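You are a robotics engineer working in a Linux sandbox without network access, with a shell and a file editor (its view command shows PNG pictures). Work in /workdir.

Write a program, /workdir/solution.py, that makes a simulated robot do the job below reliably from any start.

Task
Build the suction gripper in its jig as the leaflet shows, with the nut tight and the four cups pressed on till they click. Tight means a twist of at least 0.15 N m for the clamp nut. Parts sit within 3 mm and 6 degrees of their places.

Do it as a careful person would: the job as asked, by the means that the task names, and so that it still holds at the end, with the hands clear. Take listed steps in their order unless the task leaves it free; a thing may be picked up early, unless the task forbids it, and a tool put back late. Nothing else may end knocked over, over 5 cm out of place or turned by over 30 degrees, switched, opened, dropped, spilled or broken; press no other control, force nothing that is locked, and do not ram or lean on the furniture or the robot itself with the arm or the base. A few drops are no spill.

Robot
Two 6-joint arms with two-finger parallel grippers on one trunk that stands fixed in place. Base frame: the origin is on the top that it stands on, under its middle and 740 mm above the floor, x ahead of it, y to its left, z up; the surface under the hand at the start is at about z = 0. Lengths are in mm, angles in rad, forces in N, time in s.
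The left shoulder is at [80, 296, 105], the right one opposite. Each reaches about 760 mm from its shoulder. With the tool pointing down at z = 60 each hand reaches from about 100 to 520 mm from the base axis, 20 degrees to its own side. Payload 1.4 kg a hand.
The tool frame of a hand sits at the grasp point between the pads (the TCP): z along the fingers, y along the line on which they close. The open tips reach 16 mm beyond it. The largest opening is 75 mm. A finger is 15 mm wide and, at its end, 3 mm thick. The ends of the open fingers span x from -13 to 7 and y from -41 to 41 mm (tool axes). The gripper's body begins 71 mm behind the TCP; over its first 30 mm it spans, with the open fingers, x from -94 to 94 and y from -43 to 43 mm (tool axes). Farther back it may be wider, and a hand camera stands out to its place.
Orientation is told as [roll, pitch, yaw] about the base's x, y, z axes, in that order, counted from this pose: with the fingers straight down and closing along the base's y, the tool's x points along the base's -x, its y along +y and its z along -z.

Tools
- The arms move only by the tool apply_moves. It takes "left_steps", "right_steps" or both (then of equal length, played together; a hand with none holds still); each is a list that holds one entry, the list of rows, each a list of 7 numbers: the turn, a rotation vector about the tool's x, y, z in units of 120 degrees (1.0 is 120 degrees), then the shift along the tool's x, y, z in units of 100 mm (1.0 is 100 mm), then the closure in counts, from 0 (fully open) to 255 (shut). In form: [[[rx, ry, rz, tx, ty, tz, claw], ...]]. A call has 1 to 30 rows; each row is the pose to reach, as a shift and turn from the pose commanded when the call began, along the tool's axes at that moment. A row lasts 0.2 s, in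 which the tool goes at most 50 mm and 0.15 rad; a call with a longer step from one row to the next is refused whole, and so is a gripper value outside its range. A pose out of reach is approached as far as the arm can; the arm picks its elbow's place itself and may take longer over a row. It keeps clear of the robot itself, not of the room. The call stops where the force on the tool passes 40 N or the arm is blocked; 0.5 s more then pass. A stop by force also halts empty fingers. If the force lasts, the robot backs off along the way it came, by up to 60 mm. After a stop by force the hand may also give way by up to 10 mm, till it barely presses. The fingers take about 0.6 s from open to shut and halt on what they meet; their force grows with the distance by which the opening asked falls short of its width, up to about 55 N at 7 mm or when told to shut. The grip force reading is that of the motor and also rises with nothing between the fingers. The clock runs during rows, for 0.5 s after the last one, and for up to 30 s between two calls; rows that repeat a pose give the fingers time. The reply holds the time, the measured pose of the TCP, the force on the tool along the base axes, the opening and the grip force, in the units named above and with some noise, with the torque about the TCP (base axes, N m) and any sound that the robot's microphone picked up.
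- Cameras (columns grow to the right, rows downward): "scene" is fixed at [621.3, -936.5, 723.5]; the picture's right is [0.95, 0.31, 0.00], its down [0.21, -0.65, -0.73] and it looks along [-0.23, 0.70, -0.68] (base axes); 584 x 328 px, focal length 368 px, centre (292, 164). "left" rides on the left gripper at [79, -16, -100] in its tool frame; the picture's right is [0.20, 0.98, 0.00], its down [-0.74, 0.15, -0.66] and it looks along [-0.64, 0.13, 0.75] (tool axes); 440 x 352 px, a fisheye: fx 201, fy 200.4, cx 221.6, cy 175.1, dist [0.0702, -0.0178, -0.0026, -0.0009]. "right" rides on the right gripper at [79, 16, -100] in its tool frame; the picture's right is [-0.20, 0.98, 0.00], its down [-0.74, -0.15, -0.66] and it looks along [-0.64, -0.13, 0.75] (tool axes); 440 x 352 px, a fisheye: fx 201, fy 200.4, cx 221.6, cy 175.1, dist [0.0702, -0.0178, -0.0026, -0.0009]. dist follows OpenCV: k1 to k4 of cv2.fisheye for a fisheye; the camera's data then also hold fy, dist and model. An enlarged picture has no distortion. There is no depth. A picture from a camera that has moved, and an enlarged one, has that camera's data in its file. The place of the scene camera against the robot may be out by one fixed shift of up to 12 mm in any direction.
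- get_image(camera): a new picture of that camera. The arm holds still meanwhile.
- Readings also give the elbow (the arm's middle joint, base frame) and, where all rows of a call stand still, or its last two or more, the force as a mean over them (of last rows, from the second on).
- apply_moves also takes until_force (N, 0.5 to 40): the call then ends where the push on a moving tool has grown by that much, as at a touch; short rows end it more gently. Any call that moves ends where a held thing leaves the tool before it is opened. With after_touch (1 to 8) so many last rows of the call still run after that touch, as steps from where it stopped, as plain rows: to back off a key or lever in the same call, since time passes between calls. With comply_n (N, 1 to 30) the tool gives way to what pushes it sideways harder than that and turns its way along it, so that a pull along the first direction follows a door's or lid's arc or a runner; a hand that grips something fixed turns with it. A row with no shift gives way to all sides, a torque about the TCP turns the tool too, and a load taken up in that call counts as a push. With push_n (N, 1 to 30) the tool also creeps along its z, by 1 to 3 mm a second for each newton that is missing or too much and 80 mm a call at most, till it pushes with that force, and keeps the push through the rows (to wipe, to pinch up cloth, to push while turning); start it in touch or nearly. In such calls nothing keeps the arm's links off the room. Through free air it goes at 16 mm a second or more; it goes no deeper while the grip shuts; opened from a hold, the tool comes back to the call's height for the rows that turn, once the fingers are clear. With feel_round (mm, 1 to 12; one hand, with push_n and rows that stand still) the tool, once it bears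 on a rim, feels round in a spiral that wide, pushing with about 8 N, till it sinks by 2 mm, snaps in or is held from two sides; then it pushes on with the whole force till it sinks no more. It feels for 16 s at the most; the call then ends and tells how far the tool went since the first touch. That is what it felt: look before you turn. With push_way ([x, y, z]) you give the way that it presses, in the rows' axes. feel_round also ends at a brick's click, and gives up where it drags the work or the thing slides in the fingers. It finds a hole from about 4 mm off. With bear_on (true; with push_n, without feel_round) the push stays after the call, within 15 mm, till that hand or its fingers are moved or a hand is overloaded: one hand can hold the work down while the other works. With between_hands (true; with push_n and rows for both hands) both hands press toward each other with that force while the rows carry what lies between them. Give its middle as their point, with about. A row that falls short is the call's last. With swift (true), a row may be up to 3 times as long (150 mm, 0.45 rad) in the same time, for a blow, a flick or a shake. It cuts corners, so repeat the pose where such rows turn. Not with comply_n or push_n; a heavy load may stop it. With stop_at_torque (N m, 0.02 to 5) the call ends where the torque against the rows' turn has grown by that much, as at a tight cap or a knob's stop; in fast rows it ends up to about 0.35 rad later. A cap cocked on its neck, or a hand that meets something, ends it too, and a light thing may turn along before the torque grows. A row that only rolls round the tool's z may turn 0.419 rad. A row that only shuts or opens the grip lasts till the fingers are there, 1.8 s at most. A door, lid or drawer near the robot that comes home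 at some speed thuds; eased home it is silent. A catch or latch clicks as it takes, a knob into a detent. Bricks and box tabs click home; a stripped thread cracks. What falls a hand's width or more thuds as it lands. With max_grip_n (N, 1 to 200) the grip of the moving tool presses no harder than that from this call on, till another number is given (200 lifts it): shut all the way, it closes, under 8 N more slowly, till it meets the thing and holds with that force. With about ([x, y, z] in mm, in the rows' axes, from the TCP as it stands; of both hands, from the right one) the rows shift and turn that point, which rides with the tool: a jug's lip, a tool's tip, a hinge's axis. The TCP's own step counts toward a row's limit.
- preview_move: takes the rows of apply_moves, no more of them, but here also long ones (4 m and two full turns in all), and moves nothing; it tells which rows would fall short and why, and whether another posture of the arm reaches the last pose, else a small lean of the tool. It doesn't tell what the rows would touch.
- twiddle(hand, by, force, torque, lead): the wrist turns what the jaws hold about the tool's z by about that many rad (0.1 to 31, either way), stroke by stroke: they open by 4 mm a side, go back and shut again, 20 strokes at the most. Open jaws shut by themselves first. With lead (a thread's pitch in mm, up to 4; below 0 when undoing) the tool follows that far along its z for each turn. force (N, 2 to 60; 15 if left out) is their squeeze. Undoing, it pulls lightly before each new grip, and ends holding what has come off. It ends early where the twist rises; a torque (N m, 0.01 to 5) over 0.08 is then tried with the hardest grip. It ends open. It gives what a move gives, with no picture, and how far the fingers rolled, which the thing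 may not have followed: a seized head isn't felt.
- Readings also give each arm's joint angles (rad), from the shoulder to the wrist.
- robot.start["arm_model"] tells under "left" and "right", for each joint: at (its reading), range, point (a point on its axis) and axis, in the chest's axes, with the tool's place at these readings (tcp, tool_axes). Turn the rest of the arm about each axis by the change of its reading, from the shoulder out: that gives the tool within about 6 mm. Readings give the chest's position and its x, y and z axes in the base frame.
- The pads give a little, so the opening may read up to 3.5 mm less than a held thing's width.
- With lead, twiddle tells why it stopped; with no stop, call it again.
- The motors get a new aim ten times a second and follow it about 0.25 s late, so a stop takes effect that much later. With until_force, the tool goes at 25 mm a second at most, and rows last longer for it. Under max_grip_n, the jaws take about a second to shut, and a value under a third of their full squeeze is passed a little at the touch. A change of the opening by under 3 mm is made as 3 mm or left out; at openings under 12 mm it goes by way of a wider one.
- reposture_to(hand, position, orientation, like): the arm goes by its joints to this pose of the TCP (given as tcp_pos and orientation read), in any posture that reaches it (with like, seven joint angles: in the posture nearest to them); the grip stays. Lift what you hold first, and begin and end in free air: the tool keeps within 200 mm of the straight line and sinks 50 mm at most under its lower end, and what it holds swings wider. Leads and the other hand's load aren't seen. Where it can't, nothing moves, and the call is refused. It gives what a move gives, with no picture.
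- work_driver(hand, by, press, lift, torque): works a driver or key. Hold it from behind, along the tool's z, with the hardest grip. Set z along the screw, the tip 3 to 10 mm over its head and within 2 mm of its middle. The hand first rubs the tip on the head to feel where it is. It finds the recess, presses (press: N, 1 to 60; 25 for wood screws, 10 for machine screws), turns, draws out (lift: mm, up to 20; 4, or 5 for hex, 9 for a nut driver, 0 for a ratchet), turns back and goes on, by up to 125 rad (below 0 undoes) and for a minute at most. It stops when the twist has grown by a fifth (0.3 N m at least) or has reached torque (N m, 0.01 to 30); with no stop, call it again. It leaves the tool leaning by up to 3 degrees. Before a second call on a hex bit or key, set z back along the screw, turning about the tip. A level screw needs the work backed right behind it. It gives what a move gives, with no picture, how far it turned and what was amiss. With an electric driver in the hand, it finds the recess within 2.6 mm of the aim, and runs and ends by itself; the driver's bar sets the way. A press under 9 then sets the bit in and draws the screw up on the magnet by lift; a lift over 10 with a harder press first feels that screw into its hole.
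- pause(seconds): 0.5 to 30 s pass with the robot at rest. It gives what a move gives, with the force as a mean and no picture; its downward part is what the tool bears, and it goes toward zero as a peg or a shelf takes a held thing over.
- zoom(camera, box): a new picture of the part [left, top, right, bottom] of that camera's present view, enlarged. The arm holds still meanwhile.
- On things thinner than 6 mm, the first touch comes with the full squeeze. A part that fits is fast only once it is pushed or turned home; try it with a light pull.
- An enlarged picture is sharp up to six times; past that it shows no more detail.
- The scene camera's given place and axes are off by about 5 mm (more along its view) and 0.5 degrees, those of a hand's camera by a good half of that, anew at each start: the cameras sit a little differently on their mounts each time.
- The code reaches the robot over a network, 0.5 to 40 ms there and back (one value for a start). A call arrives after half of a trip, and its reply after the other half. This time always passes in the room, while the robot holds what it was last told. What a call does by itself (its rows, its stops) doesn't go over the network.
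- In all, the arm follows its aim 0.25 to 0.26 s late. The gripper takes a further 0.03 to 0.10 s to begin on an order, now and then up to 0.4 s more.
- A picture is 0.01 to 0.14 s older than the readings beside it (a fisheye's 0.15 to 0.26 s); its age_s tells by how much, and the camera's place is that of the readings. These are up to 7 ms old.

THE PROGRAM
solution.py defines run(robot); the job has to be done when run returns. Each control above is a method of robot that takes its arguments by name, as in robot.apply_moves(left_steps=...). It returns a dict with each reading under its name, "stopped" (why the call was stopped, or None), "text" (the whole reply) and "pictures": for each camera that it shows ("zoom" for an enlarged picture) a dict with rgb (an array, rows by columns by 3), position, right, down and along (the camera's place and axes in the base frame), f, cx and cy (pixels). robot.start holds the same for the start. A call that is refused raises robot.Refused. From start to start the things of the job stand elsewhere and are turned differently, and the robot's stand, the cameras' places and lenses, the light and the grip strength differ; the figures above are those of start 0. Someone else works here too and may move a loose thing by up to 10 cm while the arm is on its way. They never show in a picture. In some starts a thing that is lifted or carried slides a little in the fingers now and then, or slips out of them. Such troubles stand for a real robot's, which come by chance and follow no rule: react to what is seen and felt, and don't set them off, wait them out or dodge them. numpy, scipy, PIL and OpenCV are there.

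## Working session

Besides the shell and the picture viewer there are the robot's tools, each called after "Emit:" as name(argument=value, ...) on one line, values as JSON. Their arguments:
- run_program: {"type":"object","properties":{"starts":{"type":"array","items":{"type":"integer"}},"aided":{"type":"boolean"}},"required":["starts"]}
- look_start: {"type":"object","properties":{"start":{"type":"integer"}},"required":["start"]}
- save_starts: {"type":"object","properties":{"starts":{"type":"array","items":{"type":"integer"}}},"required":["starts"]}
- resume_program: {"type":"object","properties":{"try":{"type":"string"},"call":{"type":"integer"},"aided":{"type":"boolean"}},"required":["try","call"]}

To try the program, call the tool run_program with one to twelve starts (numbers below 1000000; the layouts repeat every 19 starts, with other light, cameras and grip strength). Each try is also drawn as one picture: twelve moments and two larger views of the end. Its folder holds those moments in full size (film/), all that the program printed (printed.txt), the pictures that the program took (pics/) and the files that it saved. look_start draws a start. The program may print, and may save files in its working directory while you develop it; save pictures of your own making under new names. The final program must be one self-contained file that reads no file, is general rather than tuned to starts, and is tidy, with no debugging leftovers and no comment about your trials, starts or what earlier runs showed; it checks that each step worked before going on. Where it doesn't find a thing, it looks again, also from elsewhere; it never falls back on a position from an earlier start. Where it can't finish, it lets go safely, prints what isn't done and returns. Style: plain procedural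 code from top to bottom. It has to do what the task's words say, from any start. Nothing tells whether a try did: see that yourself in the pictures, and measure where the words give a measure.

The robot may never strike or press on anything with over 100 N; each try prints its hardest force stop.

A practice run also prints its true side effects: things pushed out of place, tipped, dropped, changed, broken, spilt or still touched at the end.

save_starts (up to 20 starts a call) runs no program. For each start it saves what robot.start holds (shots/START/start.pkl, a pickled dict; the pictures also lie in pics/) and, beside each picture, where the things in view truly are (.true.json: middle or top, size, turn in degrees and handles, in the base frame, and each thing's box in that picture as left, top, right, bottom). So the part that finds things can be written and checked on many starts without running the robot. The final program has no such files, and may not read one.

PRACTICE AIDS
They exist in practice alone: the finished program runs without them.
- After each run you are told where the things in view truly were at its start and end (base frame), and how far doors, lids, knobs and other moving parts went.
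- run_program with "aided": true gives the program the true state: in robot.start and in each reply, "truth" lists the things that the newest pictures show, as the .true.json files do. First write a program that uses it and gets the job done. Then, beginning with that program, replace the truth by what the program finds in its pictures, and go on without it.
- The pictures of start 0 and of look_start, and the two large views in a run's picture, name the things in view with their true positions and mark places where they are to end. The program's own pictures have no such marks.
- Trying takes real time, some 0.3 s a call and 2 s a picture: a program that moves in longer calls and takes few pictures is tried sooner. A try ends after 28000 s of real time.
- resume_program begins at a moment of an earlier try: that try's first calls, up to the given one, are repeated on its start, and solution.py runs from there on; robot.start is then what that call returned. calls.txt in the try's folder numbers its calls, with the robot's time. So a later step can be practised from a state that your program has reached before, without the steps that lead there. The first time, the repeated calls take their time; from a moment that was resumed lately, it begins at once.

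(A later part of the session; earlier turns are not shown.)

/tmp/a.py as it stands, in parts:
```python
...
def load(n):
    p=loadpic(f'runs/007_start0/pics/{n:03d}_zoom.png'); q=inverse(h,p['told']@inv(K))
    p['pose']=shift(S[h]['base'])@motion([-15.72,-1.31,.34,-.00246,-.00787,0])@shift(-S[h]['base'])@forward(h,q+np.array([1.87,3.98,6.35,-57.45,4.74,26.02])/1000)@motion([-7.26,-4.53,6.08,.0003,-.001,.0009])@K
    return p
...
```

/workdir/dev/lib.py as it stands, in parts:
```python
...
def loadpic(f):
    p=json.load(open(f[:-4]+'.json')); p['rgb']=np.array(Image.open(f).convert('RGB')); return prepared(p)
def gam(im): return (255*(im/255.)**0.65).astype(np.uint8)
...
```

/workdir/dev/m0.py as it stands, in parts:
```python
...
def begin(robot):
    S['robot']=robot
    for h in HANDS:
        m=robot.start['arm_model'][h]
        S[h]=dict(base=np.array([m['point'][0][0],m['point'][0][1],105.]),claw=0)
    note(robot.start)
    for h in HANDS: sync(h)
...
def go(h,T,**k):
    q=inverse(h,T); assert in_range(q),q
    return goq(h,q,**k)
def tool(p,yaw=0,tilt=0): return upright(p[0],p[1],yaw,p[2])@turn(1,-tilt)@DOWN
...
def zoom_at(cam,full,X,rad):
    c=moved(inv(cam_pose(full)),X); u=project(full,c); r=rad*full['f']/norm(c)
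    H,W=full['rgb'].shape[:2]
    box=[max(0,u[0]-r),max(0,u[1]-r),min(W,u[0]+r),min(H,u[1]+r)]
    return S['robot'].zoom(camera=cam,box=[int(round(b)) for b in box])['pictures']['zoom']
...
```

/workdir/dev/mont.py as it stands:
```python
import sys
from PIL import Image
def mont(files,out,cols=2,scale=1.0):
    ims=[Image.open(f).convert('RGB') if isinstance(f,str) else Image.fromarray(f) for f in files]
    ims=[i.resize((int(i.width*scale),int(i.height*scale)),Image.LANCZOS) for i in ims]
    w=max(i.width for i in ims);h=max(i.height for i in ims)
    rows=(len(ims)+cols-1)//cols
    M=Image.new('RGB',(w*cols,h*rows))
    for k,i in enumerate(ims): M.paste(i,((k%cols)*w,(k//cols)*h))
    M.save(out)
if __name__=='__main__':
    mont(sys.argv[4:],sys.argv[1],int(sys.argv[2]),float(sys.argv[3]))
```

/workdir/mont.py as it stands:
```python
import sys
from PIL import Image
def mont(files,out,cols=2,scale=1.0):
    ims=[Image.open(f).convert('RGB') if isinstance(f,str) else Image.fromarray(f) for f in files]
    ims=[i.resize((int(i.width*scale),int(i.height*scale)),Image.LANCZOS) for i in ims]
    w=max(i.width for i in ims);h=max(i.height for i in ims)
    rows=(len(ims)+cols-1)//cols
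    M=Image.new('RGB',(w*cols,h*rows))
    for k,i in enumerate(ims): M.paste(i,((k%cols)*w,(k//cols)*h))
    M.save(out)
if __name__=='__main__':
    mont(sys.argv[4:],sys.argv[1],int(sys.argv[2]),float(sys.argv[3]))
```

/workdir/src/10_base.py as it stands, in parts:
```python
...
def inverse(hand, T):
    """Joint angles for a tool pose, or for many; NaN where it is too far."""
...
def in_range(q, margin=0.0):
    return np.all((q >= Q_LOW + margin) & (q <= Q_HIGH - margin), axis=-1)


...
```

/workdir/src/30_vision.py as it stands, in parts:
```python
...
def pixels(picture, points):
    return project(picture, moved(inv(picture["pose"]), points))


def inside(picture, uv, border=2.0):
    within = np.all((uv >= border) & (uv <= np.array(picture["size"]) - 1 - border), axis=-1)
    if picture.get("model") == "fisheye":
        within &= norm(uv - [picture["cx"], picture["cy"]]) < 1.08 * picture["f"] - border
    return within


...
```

```bash
cd /workdir; cat /tmp/a.py; echo -----; cat /tmp/c.py; echo ----; cat solution.py | tail -60; ls runs; ls runs/001*/pics | head -50
```

```text
exec(open('dev/lib.py').read())
h='right'
log=pickle.load(open('runs/005_start0/log.pkl','rb'))
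K=inv(readT(log[10]['r'],h))@prepared(log[10]['pics'][0])['told']
def load(n):
    p=loadpic(f'runs/007_start0/pics/{n:03d}_zoom.png'); q=inverse(h,p['told']@inv(K))
    p['pose']=shift(S[h]['base'])@motion([-15.72,-1.31,.34,-.00246,-.00787,0])@shift(-S[h]['base'])@forward(h,q+np.array([1.87,3.98,6.35,-57.45,4.74,26.02])/1000)@motion([-7.26,-4.53,6.08,.0003,-.001,.0009])@K
    return p
def report(name,make,x,steps,ids,T0,spread=[3,3,1.5,.01,.01,.05]):
    ps=[load(i) for i in ids]
    for R in (10,6,3):
        sh=make(x); Ts=[fit_pose([p],sh,T0,spread,reaches=(25,12,6,3))[0] for p in ps]
        x,c=descend(lambda y:cost([(p,make(y),T,[]) for p,T in zip(ps,Ts)],R),x,np.array(steps)*R/10,rounds=3)
    print(name,x,round(c,3)); print(np.array([vector(inv(T0)@T) for T in Ts])[:,:3].ravel())
    return [overlay(p,[(make(x),T)],k=1.2) for p,T in zip(ps,Ts)][:2]
if __name__=='__main__' and len(sys.argv)==1:
  ims=[]
  ims+=report('stem',lambda x:turned([(9,0),(9,x[0]),(x[1],x[0]),(x[1],x[2]),(x[3],x[2]),(x[3],x[4]),(x[5],71)],BRASS,step=1.5),[20,5,62,4,69.5,3],[1,.3,1,.3,.5,.3],[8,14,20],upright(537,-258))
  ims+=report('cup',lambda x:turned([(x[0],0),(x[0],x[1]),(x[2],x[3]),(x[2],x[3]+x[4]),(x[5],x[6]),(20,x[7]),(20,31)],ORANGE,step=1.5),[10,10,17,14,1,11,20,30],[.5,1,.5,1,.3,.5,1,.3],[83,88,77,94],upright(419,-462))
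  ims+=report('nut',lambda x:turned([(x[0],0),(x[0],x[1]),(x[2],x[4])],BRASS,step=1.5)+bore(x[3],x[4],BRASS),[14.5,17,13.5,4.5,18],[.3,.5,.3,.3,.5],[60,66],upright(606,-361))
  mont(ims,'/tmp/a.png',3,.9)
-----
exec(open('dev/lib.py').read())
from scipy.optimize import least_squares
out=pickle.load(open('/tmp/cal0.pkl','rb'))
log=pickle.load(open('runs/005_start0/log.pkl','rb'))
h='right'
Q=np.array([inverse(h,readT(e['r'],h)) for e in log]); idx=[i for i,e in enumerate(log) if e['pics']]
Q[np.isnan(Q)]=0
ok=np.array([o['s']>0.88 for o in out])
def grav(q):
    F=link_frames(h,q); pts=[(F[0][:3,3]+F[1][:3,3])/2,(F[1][:3,3]+F[2][:3,3])/2,F[3][:3,3],moved(F[5],[-44,0,-100])]; m=[1.2,1.0,.7,.8]
    F=[shift(S[h]['base'])]+F; t=np.zeros(6)
    for j in range(6):
        for k,(p,mm) in enumerate(zip(pts,m)):
            if j<=[1,2,3,5][k]: t[j]+=np.cross(p-F[j][:3,3],[0,0,-9.81e-3*mm])@F[j+1][:3,AXES[j]]
    return t
G=np.array([grav(Q[i]) for i in idx])
def play(b):
    x=np.zeros(6);o=[];prev=Q[0]
    for q in Q:
        x=np.clip(x-(q-prev),-np.abs(b),np.abs(b)); prev=q; o.append(x)
    return np.array(o)[idx]

ok&=np.array([vector(o['E'])[0]>-12 for o in out])
L0=np.array(LINKS,float)
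def res(P):
    global LINKS
    pl=play(P[6:12]); r=[]
    LINKS=L0+P[30:48].reshape(6,3)
    Tm=shift(S[h]['base'])@motion(P[24:30])@shift(-S[h]['base'])@forward(h,Q[idx]+P[:6]+pl+G*P[12:18])
    LINKS=L0
    for k,o in enumerate(out):
        v=vector(inv(o['R']@o['E'])@Tm[k]@motion(P[18:24])); r.append(v*[1,1,1,200,200,200])
    return np.array(r)[ok]
for name,b,l,m in [('base shift',[20,20,20,1e-5,1e-5,.006],1e-3,3),('base all',[20,20,20,.03,.03,.006],1e-3,3),('links',[.5,.5,.3,1e-5,1e-5,.006],10,3),('all',[20,20,20,.03,.03,.006],3,3)]:
    pri=np.r_[[.1]*6,[.02]*6,[.01]*6,[m,m,m,.006,.006,.006],b,[l]*18]
    r=least_squares(lambda P:np.r_[res(P).ravel()/.3,P/pri],np.r_[[0]*6,[.002]*6,[0]*36],loss='soft_l1',x_scale=pri,max_nfev=15)
    P=r.x; print(name,r.cost,'\noff',P[:6]*1000,'play',P[6:12]*1000,'\ncomp',P[12:18]*1000,'mount',P[18:21],P[21:24]*1000,'base',P[24:27],P[27:30]*1000,'\n',P[30:])
    R=res(P); print(R[:84].std(0),R[84:].std(0))
----
        for T in poses[i:i+30]:
            v=vector(A@T); rows.append([*(v[3:]/np.radians(120)),*(v[:3]/100),S[h]['claw']])
        r=note(S['robot'].apply_moves(**{h+'_steps':[rows]},**k))
        S[h]['aim']=T
        ex=[l for l in r['text'].split('\n') if not l.startswith(('left_','right_','chest','t:')) and 'allow a turn' not in l]
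        if ex: print(ex)
    return r
def goq(h,q,hold=2,claw=None):
    q0=inverse(h,S[h]['aim']); n=1
    while True:
        P=forward(h,np.linspace(q0,q,n+1))
        v=np.array([vector(inv(P[i])@P[i+1]) for i in range(n)])
        if norm(v[:,:3]).max()<40 and norm(v[:,3:]).max()<0.13: break
        n+=1
    return send(h,list(P[1:])+[P[-1]]*hold,claw)
def go(h,T,**k):
    q=inverse(h,T); assert in_range(q),q
    return goq(h,q,**k)
def tool(p,yaw=0,tilt=0): return upright(p[0],p[1],yaw,p[2])@turn(1,-tilt)@DOWN
def cam_pose(p):
    T=shift(p['position']); T[:3,:3]=np.c_[p['right'],p['down'],p['along']]; return T
def project(p,X):
    X=np.asarray(X,float)
    if p.get('model')=='fisheye':
        r=np.hypot(X[...,0],X[...,1])+1e-9; t=np.arctan2(r,X[...,2]); k=p['dist']
        s=t*(1+t**2*(k[0]+t**2*(k[1]+t**2*(k[2]+t**2*k[3]))))/r
        return np.stack([p['f']*s*X[...,0]+p['cx'],p['fy']*s*X[...,1]+p['cy']],-1)
    return np.stack([p['f']*X[...,0]/X[...,2]+p['cx'],p['f']*X[...,1]/X[...,2]+p['cy']],-1)
def zoom_at(cam,full,X,rad):
    c=moved(inv(cam_pose(full)),X); u=project(full,c); r=rad*full['f']/norm(c)
    H,W=full['rgb'].shape[:2]
    box=[max(0,u[0]-r),max(0,u[1]-r),min(W,u[0]+r),min(H,u[1]+r)]
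    return S['robot'].zoom(camera=cam,box=[int(round(b)) for b in box])['pictures']['zoom']
import pickle
LAG=np.array([6,19,17,18,14,12])/1000
def run(robot):
    np.set_printoptions(precision=2,suppress=True,linewidth=200)
    begin(robot); h='right'; log=[]
    rng=np.random.default_rng(1)
    def err(T): return vector(T@inv(S[h]['read']))[3:]*1000, S[h]['read'][:3,3]-T[:3,3]
    for name,amps,rep in [('d1',np.linspace(1.8,0.6,14),1),('d2',np.linspace(1.5,0.7,8),2),('d3',np.linspace(2.5,0.8,24),1),('d4',np.linspace(1.4,0.8,14),2)]:
        E=[]
        for k in range(6):
            T=tool(np.array([370,-220,110])+rng.uniform(-15,15,3),0.2,0.2); q=inverse(h,T)
            go(h,T,hold=0)
            rows=[forward(h,q+LAG*np.array([1,1,-1,1,1,1])*a*(-1)**i) for i,a in enumerate(amps) for _ in range(rep)]+[T]
            send(h,rows)
            E.append(np.r_[err(T)[1],(S[h]['q']-q)*1000])
        print(name); print(np.array(E))
    for name,pw,gain in [('p1',1,1.0),('p2',2,1.0),('p3',3,1.0)]:
        print(name)
        for k in range(4):
            T=tool(np.array([370,-220,110])+rng.uniform(-15,15,3),0.2,0.2); q=inverse(h,T)
            go(h,T,hold=0); line=[]
            for it in range(5):
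                d=q-S[h]['q']
                c=q+LAG*np.sign(d)*(np.abs(d)>0.001)
                send(h,[forward(h,c)]*pw+[T])
                line.append(round(float(norm(err(T)[1])),1))
            print(line,(S[h]['q']-q)*1000)
001_start0
003_start0
004_start0
005_start0
006_start0
007_start0
008_start11
009_start11
000_left.json
000_left.png
000_right.json
000_right.png
000_scene.json
000_scene.png
001_zoom.json
001_zoom.png
002_zoom.json
002_zoom.png
003_zoom.json
003_zoom.png
004_zoom.json
004_zoom.png
005_zoom.json
005_zoom.png
006_zoom.json
006_zoom.png
007_zoom.json
007_zoom.png
008_zoom.json
008_zoom.png
009_zoom.json
009_zoom.png
010_zoom.json
010_zoom.png
011_zoom.json
011_zoom.png
012_zoom.json
012_zoom.png
```

View /workdir/start0/pics/000_scene.png

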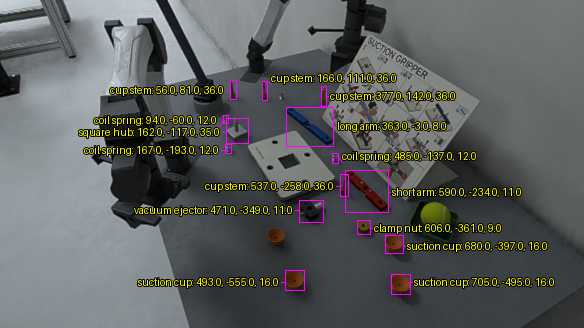

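```bash
cd /workdir; P=runs/007_start0/pics; python3 - <<'E'
exec(open('dev/lib.py').read())
ims=[gam(loadpic(f'runs/007_start0/pics/{n:03d}_zoom.png')['rgb']) for n in (25,31,37,43,48,54,60,66,71,106,111,117)]
mont(ims,'/tmp/a.png',4,.85)
E
python3 - <<'E'
import json
for f in ['scene','left','right']:
    d=json.load(open(f'/workdir/shots/0/pics/000_{f}.true.json'))
    for t in (d if isinstance(d,list) else d.get('things',d)): print(f,t)
E
```

```text
scene {'name': 'square hub', 'centre': [162.0, -117.0, 35.0], 'size': [50.0, 50.0, 69.0], 'yaw': -34.0, 'tilt': 0, 'foot_top_z': [0.0, 69.0], 'box': [226, 118, 248, 143]}
scene {'name': 'long arm', 'centre': [363.0, -3.0, 8.0], 'size': [220.0, 24.0, 16.0], 'yaw': -36.0, 'tilt': 0, 'foot_top_z': [0.0, 16.0], 'box': [286, 107, 333, 146]}
scene {'name': 'short arm', 'centre': [590.0, -234.0, 11.0], 'size': [24.0, 150.0, 22.0], 'yaw': 49.0, 'tilt': 0, 'foot_top_z': [0.0, 22.0], 'box': [345, 170, 388, 212]}
scene {'name': 'vacuum ejector', 'centre': [471.0, -349.0, 11.0], 'size': [67.0, 48.0, 22.0], 'yaw': 50.0, 'tilt': 0, 'foot_top_z': [0.0, 22.0], 'box': [299, 200, 323, 222]}
scene {'name': 'cup stem', 'centre': [56.0, 81.0, 36.0], 'size': [18.0, 18.0, 71.0], 'yaw': -105.0, 'tilt': 0, 'foot_top_z': [0.0, 71.0], 'box': [230, 80, 236, 99]}
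scene {'name': 'coil spring', 'centre': [485.0, -137.0, 12.0], 'size': [16.0, 16.0, 24.0], 'yaw': 60.0, 'tilt': 0, 'foot_top_z': [0.0, 24.0], 'box': [332, 153, 338, 163]}
scene {'name': 'cup stem', 'centre': [537.0, -258.0, 36.0], 'size': [18.0, 18.0, 71.0], 'yaw': 105.0, 'tilt': 0, 'foot_top_z': [0.0, 71.0], 'box': [340, 174, 348, 196]}
scene {'name': 'coil spring', 'centre': [167.0, -193.0, 12.0], 'size': [16.0, 16.0, 24.0], 'yaw': -180.0, 'tilt': 0, 'foot_top_z': [0.0, 24.0], 'box': [225, 144, 231, 153]}
scene {'name': 'cup stem', 'centre': [377.0, 142.0, 36.0], 'size': [18.0, 18.0, 71.0], 'yaw': -15.0, 'tilt': 0, 'foot_top_z': [0.0, 71.0], 'box': [321, 86, 326, 106]}
scene {'name': 'coil spring', 'centre': [94.0, -60.0, 12.0], 'size': [16.0, 16.0, 24.0], 'yaw': -48.0, 'tilt': 0, 'foot_top_z': [0.0, 24.0], 'box': [223, 115, 228, 123]}
scene {'name': 'cup stem', 'centre': [166.0, 111.0, 36.0], 'size': [18.0, 18.0, 71.0], 'yaw': -2.0, 'tilt': 0, 'foot_top_z': [0.0, 71.0], 'box': [262, 81, 267, 100]}
scene {'name': 'coil spring', 'centre': [224.0, 133.0, 12.0], 'size': [16.0, 16.0, 24.0], 'yaw': 84.0, 'tilt': 0, 'foot_top_z': [0.0, 24.0]}
scene {'name': 'clamp nut', 'centre': [606.0, -361.0, 9.0], 'size': [30.0, 30.0, 18.0], 'yaw': 109.0, 'tilt': 0, 'foot_top_z': [0.0, 18.0], 'box': [357, 220, 370, 234]}
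scene {'name': 'suction cup', 'centre': [680.0, -397.0, 16.0], 'size': [40.0, 40.0, 31.0], 'yaw': -111.0, 'tilt': 0, 'foot_top_z': [0.0, 31.0], 'box': [385, 235, 403, 253]}
scene {'name': 'suction cup', 'centre': [493.0, -555.0, 16.0], 'size': [40.0, 40.0, 31.0], 'yaw': 179.0, 'tilt': 0, 'foot_top_z': [0.0, 31.0], 'box': [285, 270, 304, 290]}
scene {'name': 'suction cup', 'centre': [705.0, -495.0, 16.0], 'size': [40.0, 40.0, 31.0], 'yaw': -164.0, 'tilt': 0, 'foot_top_z': [0.0, 31.0], 'box': [391, 274, 410, 294]}
left {'name': 'square hub', 'centre': [162.0, -117.0, 35.0], 'size': [50.0, 50.0, 69.0], 'yaw': -34.0, 'tilt': 0, 'foot_top_z': [0.0, 69.0]}
left {'name': 'long arm', 'centre': [363.0, -3.0, 8.0], 'size': [220.0, 24.0, 16.0], 'yaw': -36.0, 'tilt': 0, 'foot_top_z': [0.0, 16.0], 'box': [19, -33, 119, 130]}
left {'name': 'short arm', 'centre': [590.0, -234.0, 11.0], 'size': [24.0, 150.0, 22.0], 'yaw': 49.0, 'tilt': 0, 'foot_top_z': [0.0, 22.0], 'box': [-8, 145, 9, 191]}
left {'name': 'vacuum ejector', 'centre': [471.0, -349.0, 11.0], 'size': [67.0, 48.0, 22.0], 'yaw': 50.0, 'tilt': 0, 'foot_top_z': [0.0, 22.0]}
left {'name': 'cup stem', 'centre': [56.0, 81.0, 36.0], 'size': [18.0, 18.0, 71.0], 'yaw': -105.0, 'tilt': 0, 'foot_top_z': [0.0, 71.0]}
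left {'name': 'coil spring', 'centre': [485.0, -137.0, 12.0], 'size': [16.0, 16.0, 24.0], 'yaw': 60.0, 'tilt': 0, 'foot_top_z': [0.0, 24.0], 'box': [-1, 127, 14, 143]}
left {'name': 'cup stem', 'centre': [537.0, -258.0, 36.0], 'size': [18.0, 18.0, 71.0], 'yaw': 105.0, 'tilt': 0, 'foot_top_z': [0.0, 71.0], 'box': [-18, 143, -10, 157]}
left {'name': 'coil spring', 'centre': [167.0, -193.0, 12.0], 'size': [16.0, 16.0, 24.0], 'yaw': -180.0, 'tilt': 0, 'foot_top_z': [0.0, 24.0]}
left {'name': 'cup stem', 'centre': [377.0, 142.0, 36.0], 'size': [18.0, 18.0, 71.0], 'yaw': -15.0, 'tilt': 0, 'foot_top_z': [0.0, 71.0], 'box': [129, 70, 166, 102]}
left {'name': 'coil spring', 'centre': [94.0, -60.0, 12.0], 'size': [16.0, 16.0, 24.0], 'yaw': -48.0, 'tilt': 0, 'foot_top_z': [0.0, 24.0]}
left {'name': 'cup stem', 'centre': [166.0, 111.0, 36.0], 'size': [18.0, 18.0, 71.0], 'yaw': -2.0, 'tilt': 0, 'foot_top_z': [0.0, 71.0]}
left {'name': 'coil spring', 'centre': [224.0, 133.0, 12.0], 'size': [16.0, 16.0, 24.0], 'yaw': 84.0, 'tilt': 0, 'foot_top_z': [0.0, 24.0], 'box': [160, -62, 184, -50]}
left {'name': 'clamp nut', 'centre': [606.0, -361.0, 9.0], 'size': [30.0, 30.0, 18.0], 'yaw': 109.0, 'tilt': 0, 'foot_top_z': [0.0, 18.0]}
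left {'name': 'suction cup', 'centre': [680.0, -397.0, 16.0], 'size': [40.0, 40.0, 31.0], 'yaw': -111.0, 'tilt': 0, 'foot_top_z': [0.0, 31.0], 'box': [-18, 181, -15, 193]}
left {'name': 'suction cup', 'centre': [493.0, -555.0, 16.0], 'size': [40.0, 40.0, 31.0], 'yaw': 179.0, 'tilt': 0, 'foot_top_z': [0.0, 31.0]}
left {'name': 'suction cup', 'centre': [705.0, -495.0, 16.0], 'size': [40.0, 40.0, 31.0], 'yaw': -164.0, 'tilt': 0, 'foot_top_z': [0.0, 31.0]}
right {'name': 'square hub', 'centre': [162.0, -117.0, 35.0], 'size': [50.0, 50.0, 69.0], 'yaw': -34.0, 'tilt': 0, 'foot_top_z': [0.0, 69.0]}
right {'name': 'long arm', 'centre': [363.0, -3.0, 8.0], 'size': [220.0, 24.0, 16.0], 'yaw': -36.0, 'tilt': 0, 'foot_top_z': [0.0, 16.0], 'box': [440, 172, 462, 200]}
right {'name': 'short arm', 'centre': [590.0, -234.0, 11.0], 'size': [24.0, 150.0, 22.0], 'yaw': 49.0, 'tilt': 0, 'foot_top_z': [0.0, 22.0], 'box': [373, 224, 401, 249]}
right {'name': 'vacuum ejector', 'centre': [471.0, -349.0, 11.0], 'size': [67.0, 48.0, 22.0], 'yaw': 50.0, 'tilt': 0, 'foot_top_z': [0.0, 22.0]}
right {'name': 'cup stem', 'centre': [56.0, 81.0, 36.0], 'size': [18.0, 18.0, 71.0], 'yaw': -105.0, 'tilt': 0, 'foot_top_z': [0.0, 71.0]}
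right {'name': 'coil spring', 'centre': [485.0, -137.0, 12.0], 'size': [16.0, 16.0, 24.0], 'yaw': 60.0, 'tilt': 0, 'foot_top_z': [0.0, 24.0], 'box': [416, 208, 425, 219]}
right {'name': 'cup stem', 'centre': [537.0, -258.0, 36.0], 'size': [18.0, 18.0, 71.0], 'yaw': 105.0, 'tilt': 0, 'foot_top_z': [0.0, 71.0], 'box': [375, 238, 389, 258]}
right {'name': 'coil spring', 'centre': [167.0, -193.0, 12.0], 'size': [16.0, 16.0, 24.0], 'yaw': -180.0, 'tilt': 0, 'foot_top_z': [0.0, 24.0]}
right {'name': 'cup stem', 'centre': [377.0, 142.0, 36.0], 'size': [18.0, 18.0, 71.0], 'yaw': -15.0, 'tilt': 0, 'foot_top_z': [0.0, 71.0]}
right {'name': 'coil spring', 'centre': [94.0, -60.0, 12.0], 'size': [16.0, 16.0, 24.0], 'yaw': -48.0, 'tilt': 0, 'foot_top_z': [0.0, 24.0]}
right {'name': 'cup stem', 'centre': [166.0, 111.0, 36.0], 'size': [18.0, 18.0, 71.0], 'yaw': -2.0, 'tilt': 0, 'foot_top_z': [0.0, 71.0]}
right {'name': 'coil spring', 'centre': [224.0, 133.0, 12.0], 'size': [16.0, 16.0, 24.0], 'yaw': 84.0, 'tilt': 0, 'foot_top_z': [0.0, 24.0]}
right {'name': 'clamp nut', 'centre': [606.0, -361.0, 9.0], 'size': [30.0, 30.0, 18.0], 'yaw': 109.0, 'tilt': 0, 'foot_top_z': [0.0, 18.0]}
right {'name': 'suction cup', 'centre': [680.0, -397.0, 16.0], 'size': [40.0, 40.0, 31.0], 'yaw': -111.0, 'tilt': 0, 'foot_top_z': [0.0, 31.0]}
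right {'name': 'suction cup', 'centre': [493.0, -555.0, 16.0], 'size': [40.0, 40.0, 31.0], 'yaw': 179.0, 'tilt': 0, 'foot_top_z': [0.0, 31.0], 'box': [251, 242, 270, 261]}
right {'name': 'suction cup', 'centre': [705.0, -495.0, 16.0], 'size': [40.0, 40.0, 31.0], 'yaw': -164.0, 'tilt': 0, 'foot_top_z': [0.0, 31.0], 'box': [278, 271, 293, 284]}
```

View /tmp/a.png

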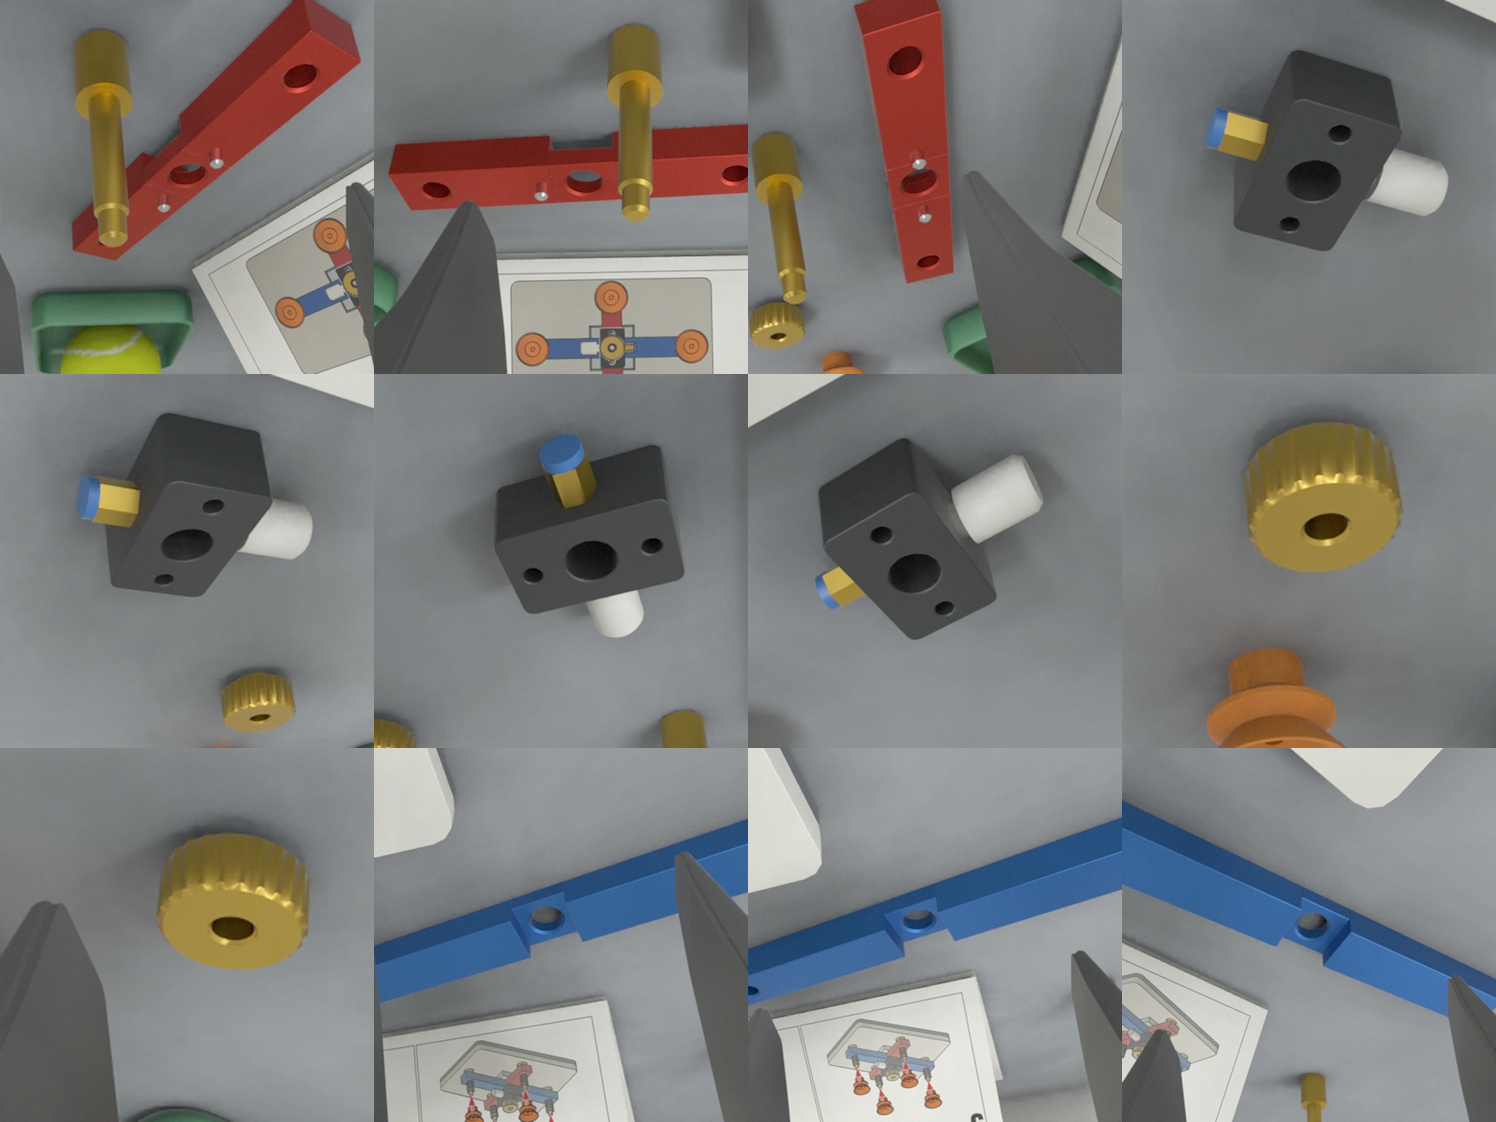

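```bash
cd /workdir; cat src/10_base.py dev/m0.py > solution.py; cat >> solution.py <<'E'

def run(robot):
    begin(robot); h='right'
    def look(X,rad,views):
        for yaw,tilt,dist,z in views:
            sw=np.arctan2(X[1]+300,X[0]-60)+yaw
            p=np.array([X[0]+dist*np.cos(sw),X[1]+dist*np.sin(sw),z])
            T=tool(p,sw,tilt); q=inverse(h,T)
            if not in_range(q): print('skip',q); continue
            go(h,T,hold=3)
            full=robot.get_image(camera=h)['pictures'][h]
            zoom_at(h,full,X,rad)
    look(np.array([167,-193,12.]),22,[(0,0,40,100),(-.6,0,60,70),(-1.2,0,70,50)])
    go(h,tool([260,-230,120],0,0.1))
    look(np.array([162,-117,35.]),55,[(-.3,0,50,125),(-.9,0,70,115),(-1.4,0,90,110),(0.1,0,80,125)])
    go(h,tool([300,-200,130],0,0.2))
    look(np.array([485,-137,12.]),22,[(0,.3,30,100),(-.3,.5,-10,50),(0,.7,-30,35)])
    go(h,tool([400,-200,130],0,0.2))
    look(np.array([606,-361,9.]),25,[(0,.8,-30,30),(-.3,.8,-10,50)])
E
python3 -c "import ast;ast.parse(open('solution.py').read())"
```

```text
(no output)
```

Emit:
run_program(starts=[0])

```text
start 0: the program ran to its end; ended at 37 s after 41 calls; force stops 0; side effects: none; picture: runs/011_start0/film.png
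truly, at the start (base frame, mm): square hub middle [162.0, -117.0, 35.0], turned -34.0 degrees; long arm middle [363.0, -3.0, 8.0], turned -36.0 degrees; short arm middle [590.0, -234.0, 11.0], turned 49.0 degrees; vacuum ejector middle [471.0, -349.0, 11.0], turned 50.0 degrees; cup stem middle [56.0, 81.0, 36.0], turned -105.0 degrees; coil spring middle [485.0, -137.0, 12.0], turned 60.0 degrees; cup stem middle [537.0, -258.0, 36.0], turned 105.0 degrees; coil spring middle [167.0, -193.0, 12.0], turned -180.0 degrees; cup stem middle [377.0, 142.0, 36.0], turned -15.0 degrees; coil spring middle [94.0, -60.0, 12.0], turned -48.0 degrees; cup stem middle [166.0, 111.0, 36.0], turned -2.0 degrees; coil spring middle [224.0, 133.0, 12.0], turned 84.0 degrees; clamp nut middle [606.0, -361.0, 9.0], turned 109.0 degrees; suction cup middle [680.0, -397.0, 16.0], turned -111.0 degrees; suction cup middle [493.0, -555.0, 16.0], turned 179.0 degrees; suction cup middle [705.0, -495.0, 16.0], turned -164.0 degrees
truly, at the end (base frame, mm): square hub middle [162.0, -117.0, 35.0], turned -34.0 degrees; long arm middle [363.0, -3.0, 8.0], turned -36.0 degrees; short arm middle [590.0, -234.0, 11.0], turned 49.0 degrees; vacuum ejector middle [471.0, -349.0, 11.0], turned 50.0 degrees; cup stem middle [56.0, 81.0, 36.0], turned -105.0 degrees; coil spring middle [485.0, -137.0, 12.0], turned 60.0 degrees; cup stem middle [562.0, -308.0, 8.0], turned -1.0 degrees; coil spring middle [167.0, -193.0, 12.0], turned -180.0 degrees; cup stem middle [377.0, 142.0, 36.0], turned -15.0 degrees; coil spring middle [94.0, -60.0, 12.0], turned -48.0 degrees; coil spring middle [224.0, 133.0, 12.0], turned 84.0 degrees; clamp nut middle [606.0, -361.0, 9.0], turned 109.0 degrees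; suction cup middle [680.0, -397.0, 16.0], turned -111.0 degrees; suction cup middle [493.0, -555.0, 16.0], turned 179.0 degrees; suction cup middle [705.0, -495.0, 16.0], turned -164.0 degrees; suction cup middle [419.0, -462.0, 16.0], turned -23.0 degrees
```

```bash
cd /workdir; cat runs/011_start0/printed.txt; ls runs/011_start0/pics | grep zoom.png; python3 - <<'E'
exec(open('dev/lib.py').read())
ims=[gam(loadpic(f)['rgb']) for f in sorted(glob.glob('runs/011_start0/pics/*zoom.png'))]
mont(ims,'/tmp/a.png',4,.85)
E
```

```text
006_zoom.png
009_zoom.png
012_zoom.png
017_zoom.png
020_zoom.png
024_zoom.png
027_zoom.png
032_zoom.png
035_zoom.png
039_zoom.png
043_zoom.png
047_zoom.png
```

View /tmp/a.png

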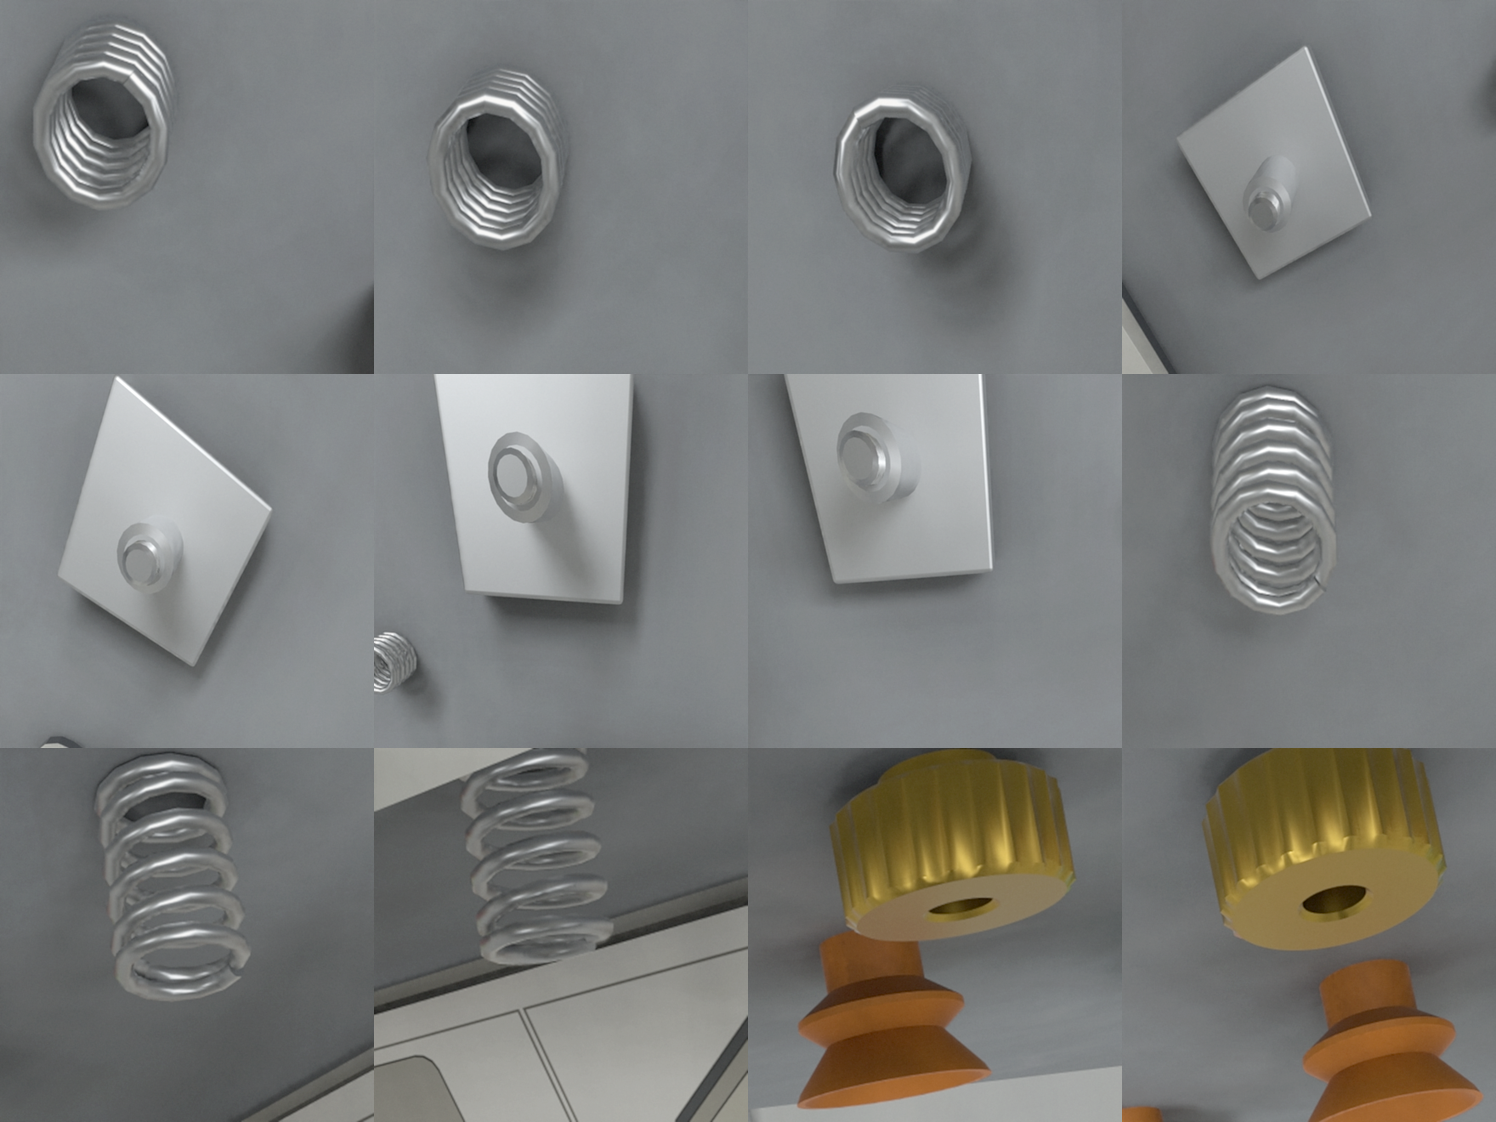

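```bash
cd /workdir; python3 - <<'E'
exec(open('dev/lib.py').read())
for f in sorted(glob.glob('runs/00[1-4]_start0/pics/*zoom.png')):
    p=loadpic(f); u=pixels(p,np.array([[162,-117,35.]]))[0]
    print(f,round(p['f']),u, inside(p,u))
E
```

```text
runs/001_start0/pics/001_zoom.png 635 [ -3.14 179.67] False
runs/001_start0/pics/002_zoom.png 1509 [-367.2   386.38] False
runs/001_start0/pics/003_zoom.png 1509 [-572.2   304.38] False
runs/001_start0/pics/004_zoom.png 1509 [-274.9   181.38] False
runs/001_start0/pics/005_zoom.png 1509 [-490.2    58.38] False
runs/001_start0/pics/006_zoom.png 1341 [88.66 15.43] True
runs/001_start0/pics/007_zoom.png 2414 [254.36 126.46] True
runs/001_start0/pics/008_zoom.png 2012 [-122.11  160.  ] False
runs/001_start0/pics/009_zoom.png 3018 [-349.41 -538.76] False
runs/001_start0/pics/010_zoom.png 1509 [-254.4  -146.62] False
runs/001_start0/pics/011_zoom.png 1954 [ 75.68 332.64] False
runs/001_start0/pics/012_zoom.png 1343 [ -94.15 -322.49] False
runs/003_start0/pics/004_zoom.png 363 [ 417.73 -700.27] False
runs/003_start0/pics/005_zoom.png 103 [274.  -69.9] False
runs/003_start0/pics/006_zoom.png 1176 [  871.57 -2918.9 ] False
runs/003_start0/pics/008_zoom.png 928 [138.42 187.08] True
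runs/003_start0/pics/058_zoom.png 928 [138.42 136.68] True
runs/003_start0/pics/062_zoom.png 805 [213.52 -12.88] False
runs/004_start0/pics/006_zoom.png 246 [ 512.79 -256.88] False
runs/004_start0/pics/008_zoom.png 246 [ 511.38 -257.63] False
runs/004_start0/pics/010_zoom.png 246 [ 516.17 -268.18] False
runs/004_start0/pics/013_zoom.png 246 [ 520.34 -276.43] False
runs/004_start0/pics/015_zoom.png 246 [ 528.63 -290.51] False
runs/004_start0/pics/017_zoom.png 246 [ 537.12 -304.86] False
runs/004_start0/pics/019_zoom.png 246 [ 545.17 -320.7 ] False
runs/004_start0/pics/022_zoom.png 246 [ 598.16 -416.66] False
runs/004_start0/pics/024_zoom.png 246 [ 599.89 -421.4 ] False
runs/004_start0/pics/026_zoom.png 246 [ 595.44 -413.01] False
runs/004_start0/pics/028_zoom.png 246 [ 587.94 -400.9 ] False
runs/004_start0/pics/031_zoom.png 246 [ 579.81 -385.61] False
runs/004_start0/pics/033_zoom.png 246 [ 570.63 -369.38] False
runs/004_start0/pics/035_zoom.png 246 [ 560.23 -353.96] False
runs/004_start0/pics/037_zoom.png 246 [ 573.07 -350.24] False
runs/004_start0/pics/040_zoom.png 246 [ 574.4  -353.43] False
runs/004_start0/pics/042_zoom.png 246 [ 573.82 -352.56] False
runs/004_start0/pics/044_zoom.png 246 [ 573.47 -352.13] False
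runs/004_start0/pics/046_zoom.png 246 [ 574.92 -357.75] False
runs/004_start0/pics/049_zoom.png 246 [ 574.07 -356.47] False
runs/004_start0/pics/051_zoom.png 246 [ 573.71 -358.14] False
runs/004_start0/pics/053_zoom.png 246 [ 558.1  -358.28] False
runs/004_start0/pics/055_zoom.png 246 [ 558.19 -359.57] False
runs/004_start0/pics/058_zoom.png 246 [ 557.54 -358.17] False
runs/004_start0/pics/060_zoom.png 246 [ 557.58 -358.85] False
runs/004_start0/pics/062_zoom.png 246 [ 557.04 -358.41] False
runs/004_start0/pics/064_zoom.png 246 [ 557.29 -358.31] False
runs/004_start0/pics/067_zoom.png 246 [ 560.12 -358.87] False
runs/004_start0/pics/069_zoom.png 246 [ 544.51 -287.83] False
runs/004_start0/pics/071_zoom.png 246 [ 541.38 -268.26] False
runs/004_start0/pics/073_zoom.png 246 [ 541.66 -268.77] False
runs/004_start0/pics/076_zoom.png 246 [ 541.23 -268.82] False
runs/004_start0/pics/078_zoom.png 246 [ 541.19 -269.9 ] False
runs/004_start0/pics/080_zoom.png 246 [ 546.03 -294.12] False
runs/004_start0/pics/082_zoom.png 246 [ 549.11 -309.59] False
runs/004_start0/pics/085_zoom.png 246 [ 584.98 -472.55] False
runs/004_start0/pics/087_zoom.png 246 [ 585.58 -475.42] False
runs/004_start0/pics/089_zoom.png 246 [ 585.35 -473.71] False
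runs/004_start0/pics/091_zoom.png 246 [ 585.37 -472.03] False
runs/004_start0/pics/094_zoom.png 246 [ 584.35 -467.76] False
runs/004_start0/pics/096_zoom.png 246 [ 578.55 -439.78] False
runs/004_start0/pics/098_zoom.png 246 [ 568.93 -397.5 ] False
runs/004_start0/pics/100_zoom.png 246 [ 478.33 -134.49] False
runs/004_start0/pics/103_zoom.png 246 [ 467.36 -103.89] False
runs/004_start0/pics/105_zoom.png 246 [ 469.51 -112.7 ] False
runs/004_start0/pics/107_zoom.png 246 [ 480.03 -141.19] False
runs/004_start0/pics/109_zoom.png 246 [ 496.55 -188.13] False
runs/004_start0/pics/112_zoom.png 246 [ 513.99 -239.07] False
runs/004_start0/pics/114_zoom.png 246 [ 539.8  -311.82] False
runs/004_start0/pics/116_zoom.png 246 [ 758.71 -909.68] False
runs/004_start0/pics/118_zoom.png 246 [  806.78 -1042.85] False
runs/004_start0/pics/121_zoom.png 246 [  804.78 -1031.04] False
runs/004_start0/pics/123_zoom.png 246 [ 775.24 -943.97] False
runs/004_start0/pics/125_zoom.png 246 [ 670.19 -662.82] False
runs/004_start0/pics/127_zoom.png 246 [ 625.55 -540.53] False
runs/004_start0/pics/130_zoom.png 246 [ 588.73 -438.47] False
runs/004_start0/pics/132_zoom.png 246 [ 781.56 -611.88] False
runs/004_start0/pics/134_zoom.png 246 [ 802.23 -617.68] False
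runs/004_start0/pics/136_zoom.png 246 [ 789.67 -601.63] False
runs/004_start0/pics/139_zoom.png 246 [ 763.09 -579.95] False
runs/004_start0/pics/141_zoom.png 246 [ 696.81 -516.57] False
runs/004_start0/pics/143_zoom.png 246 [ 656.17 -479.95] False
runs/004_start0/pics/145_zoom.png 246 [ 616.27 -440.95] False
runs/004_start0/pics/148_zoom.png 246 [ 464.65 -309.58] False
runs/004_start0/pics/150_zoom.png 246 [ 453.55 -301.82] False
runs/004_start0/pics/152_zoom.png 246 [ 457.44 -305.27] False
runs/004_start0/pics/154_zoom.png 246 [ 483.25 -326.18] False
runs/004_start0/pics/157_zoom.png 246 [ 505.4  -345.34] False
runs/004_start0/pics/159_zoom.png 246 [ 534.04 -368.91] False
runs/004_start0/pics/161_zoom.png 246 [ 561.75 -393.49] False
runs/004_start0/pics/163_zoom.png 246 [ 464.23 -513.11] False
runs/004_start0/pics/166_zoom.png 246 [ 458.09 -521.56] False
runs/004_start0/pics/168_zoom.png 246 [ 473.88 -509.75] False
runs/004_start0/pics/170_zoom.png 246 [ 500.28 -486.1 ] False
runs/004_start0/pics/172_zoom.png 246 [ 522.72 -461.52] False
runs/004_start0/pics/175_zoom.png 246 [ 540.62 -430.92] False
runs/004_start0/pics/177_zoom.png 246 [ 555.5  -408.67] False
runs/004_start0/pics/179_zoom.png 246 [ 621.56 -271.34] False
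runs/004_start0/pics/181_zoom.png 246 [ 627.33 -259.35] False
runs/004_start0/pics/183_zoom.png 246 [ 621.56 -271.86] False
runs/004_start0/pics/186_zoom.png 246 [ 613.23 -304.47] False
runs/004_start0/pics/188_zoom.png 246 [ 598.8  -328.46] False
runs/004_start0/pics/190_zoom.png 246 [ 589.17 -352.92] False
runs/004_start0/pics/192_zoom.png 246 [ 571.   -379.22] False
runs/004_start0/pics/196_zoom.png 246 [ 761.13 -466.79] False
runs/004_start0/pics/200_zoom.png 246 [ 371.01 -351.98] False
runs/004_start0/pics/205_zoom.png 246 [429.49 212.25] True
runs/004_start0/pics/209_zoom.png 246 [ 29934392.55 -49025519.4 ] False
runs/004_start0/pics/214_zoom.png 246 [469.     8.44] False
runs/004_start0/pics/218_zoom.png 246 [347.72  15.85] True
runs/004_start0/pics/223_zoom.png 246 [-11697869.   -47431757.33] False
runs/004_start0/pics/227_zoom.png 246 [ 1772.39 -3648.15] False
runs/004_start0/pics/232_zoom.png 246 [  -177086.36 -42769439.25] False
runs/004_start0/pics/236_zoom.png 246 [375.96 228.34] True
runs/004_start0/pics/241_zoom.png 246 [592.33 245.35] False
runs/004_start0/pics/245_zoom.png 246 [ -452.03 -9722.97] False
runs/004_start0/pics/250_zoom.png 246 [398.2  355.82] True
runs/004_start0/pics/254_zoom.png 246 [ 333.03 -363.06] False
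runs/004_start0/pics/259_zoom.png 246 [-29.43 143.59] False
```

```bash
cd /workdir; python3 - <<'E'
exec(open('dev/lib.py').read())
ims=[gam(loadpic(f'runs/001_start0/pics/{n:03d}_zoom.png')['rgb']) for n in (7,2,3,4)]
mont(ims,'/tmp/a.png',2,1.2)
E
```

```text
(no output)
```

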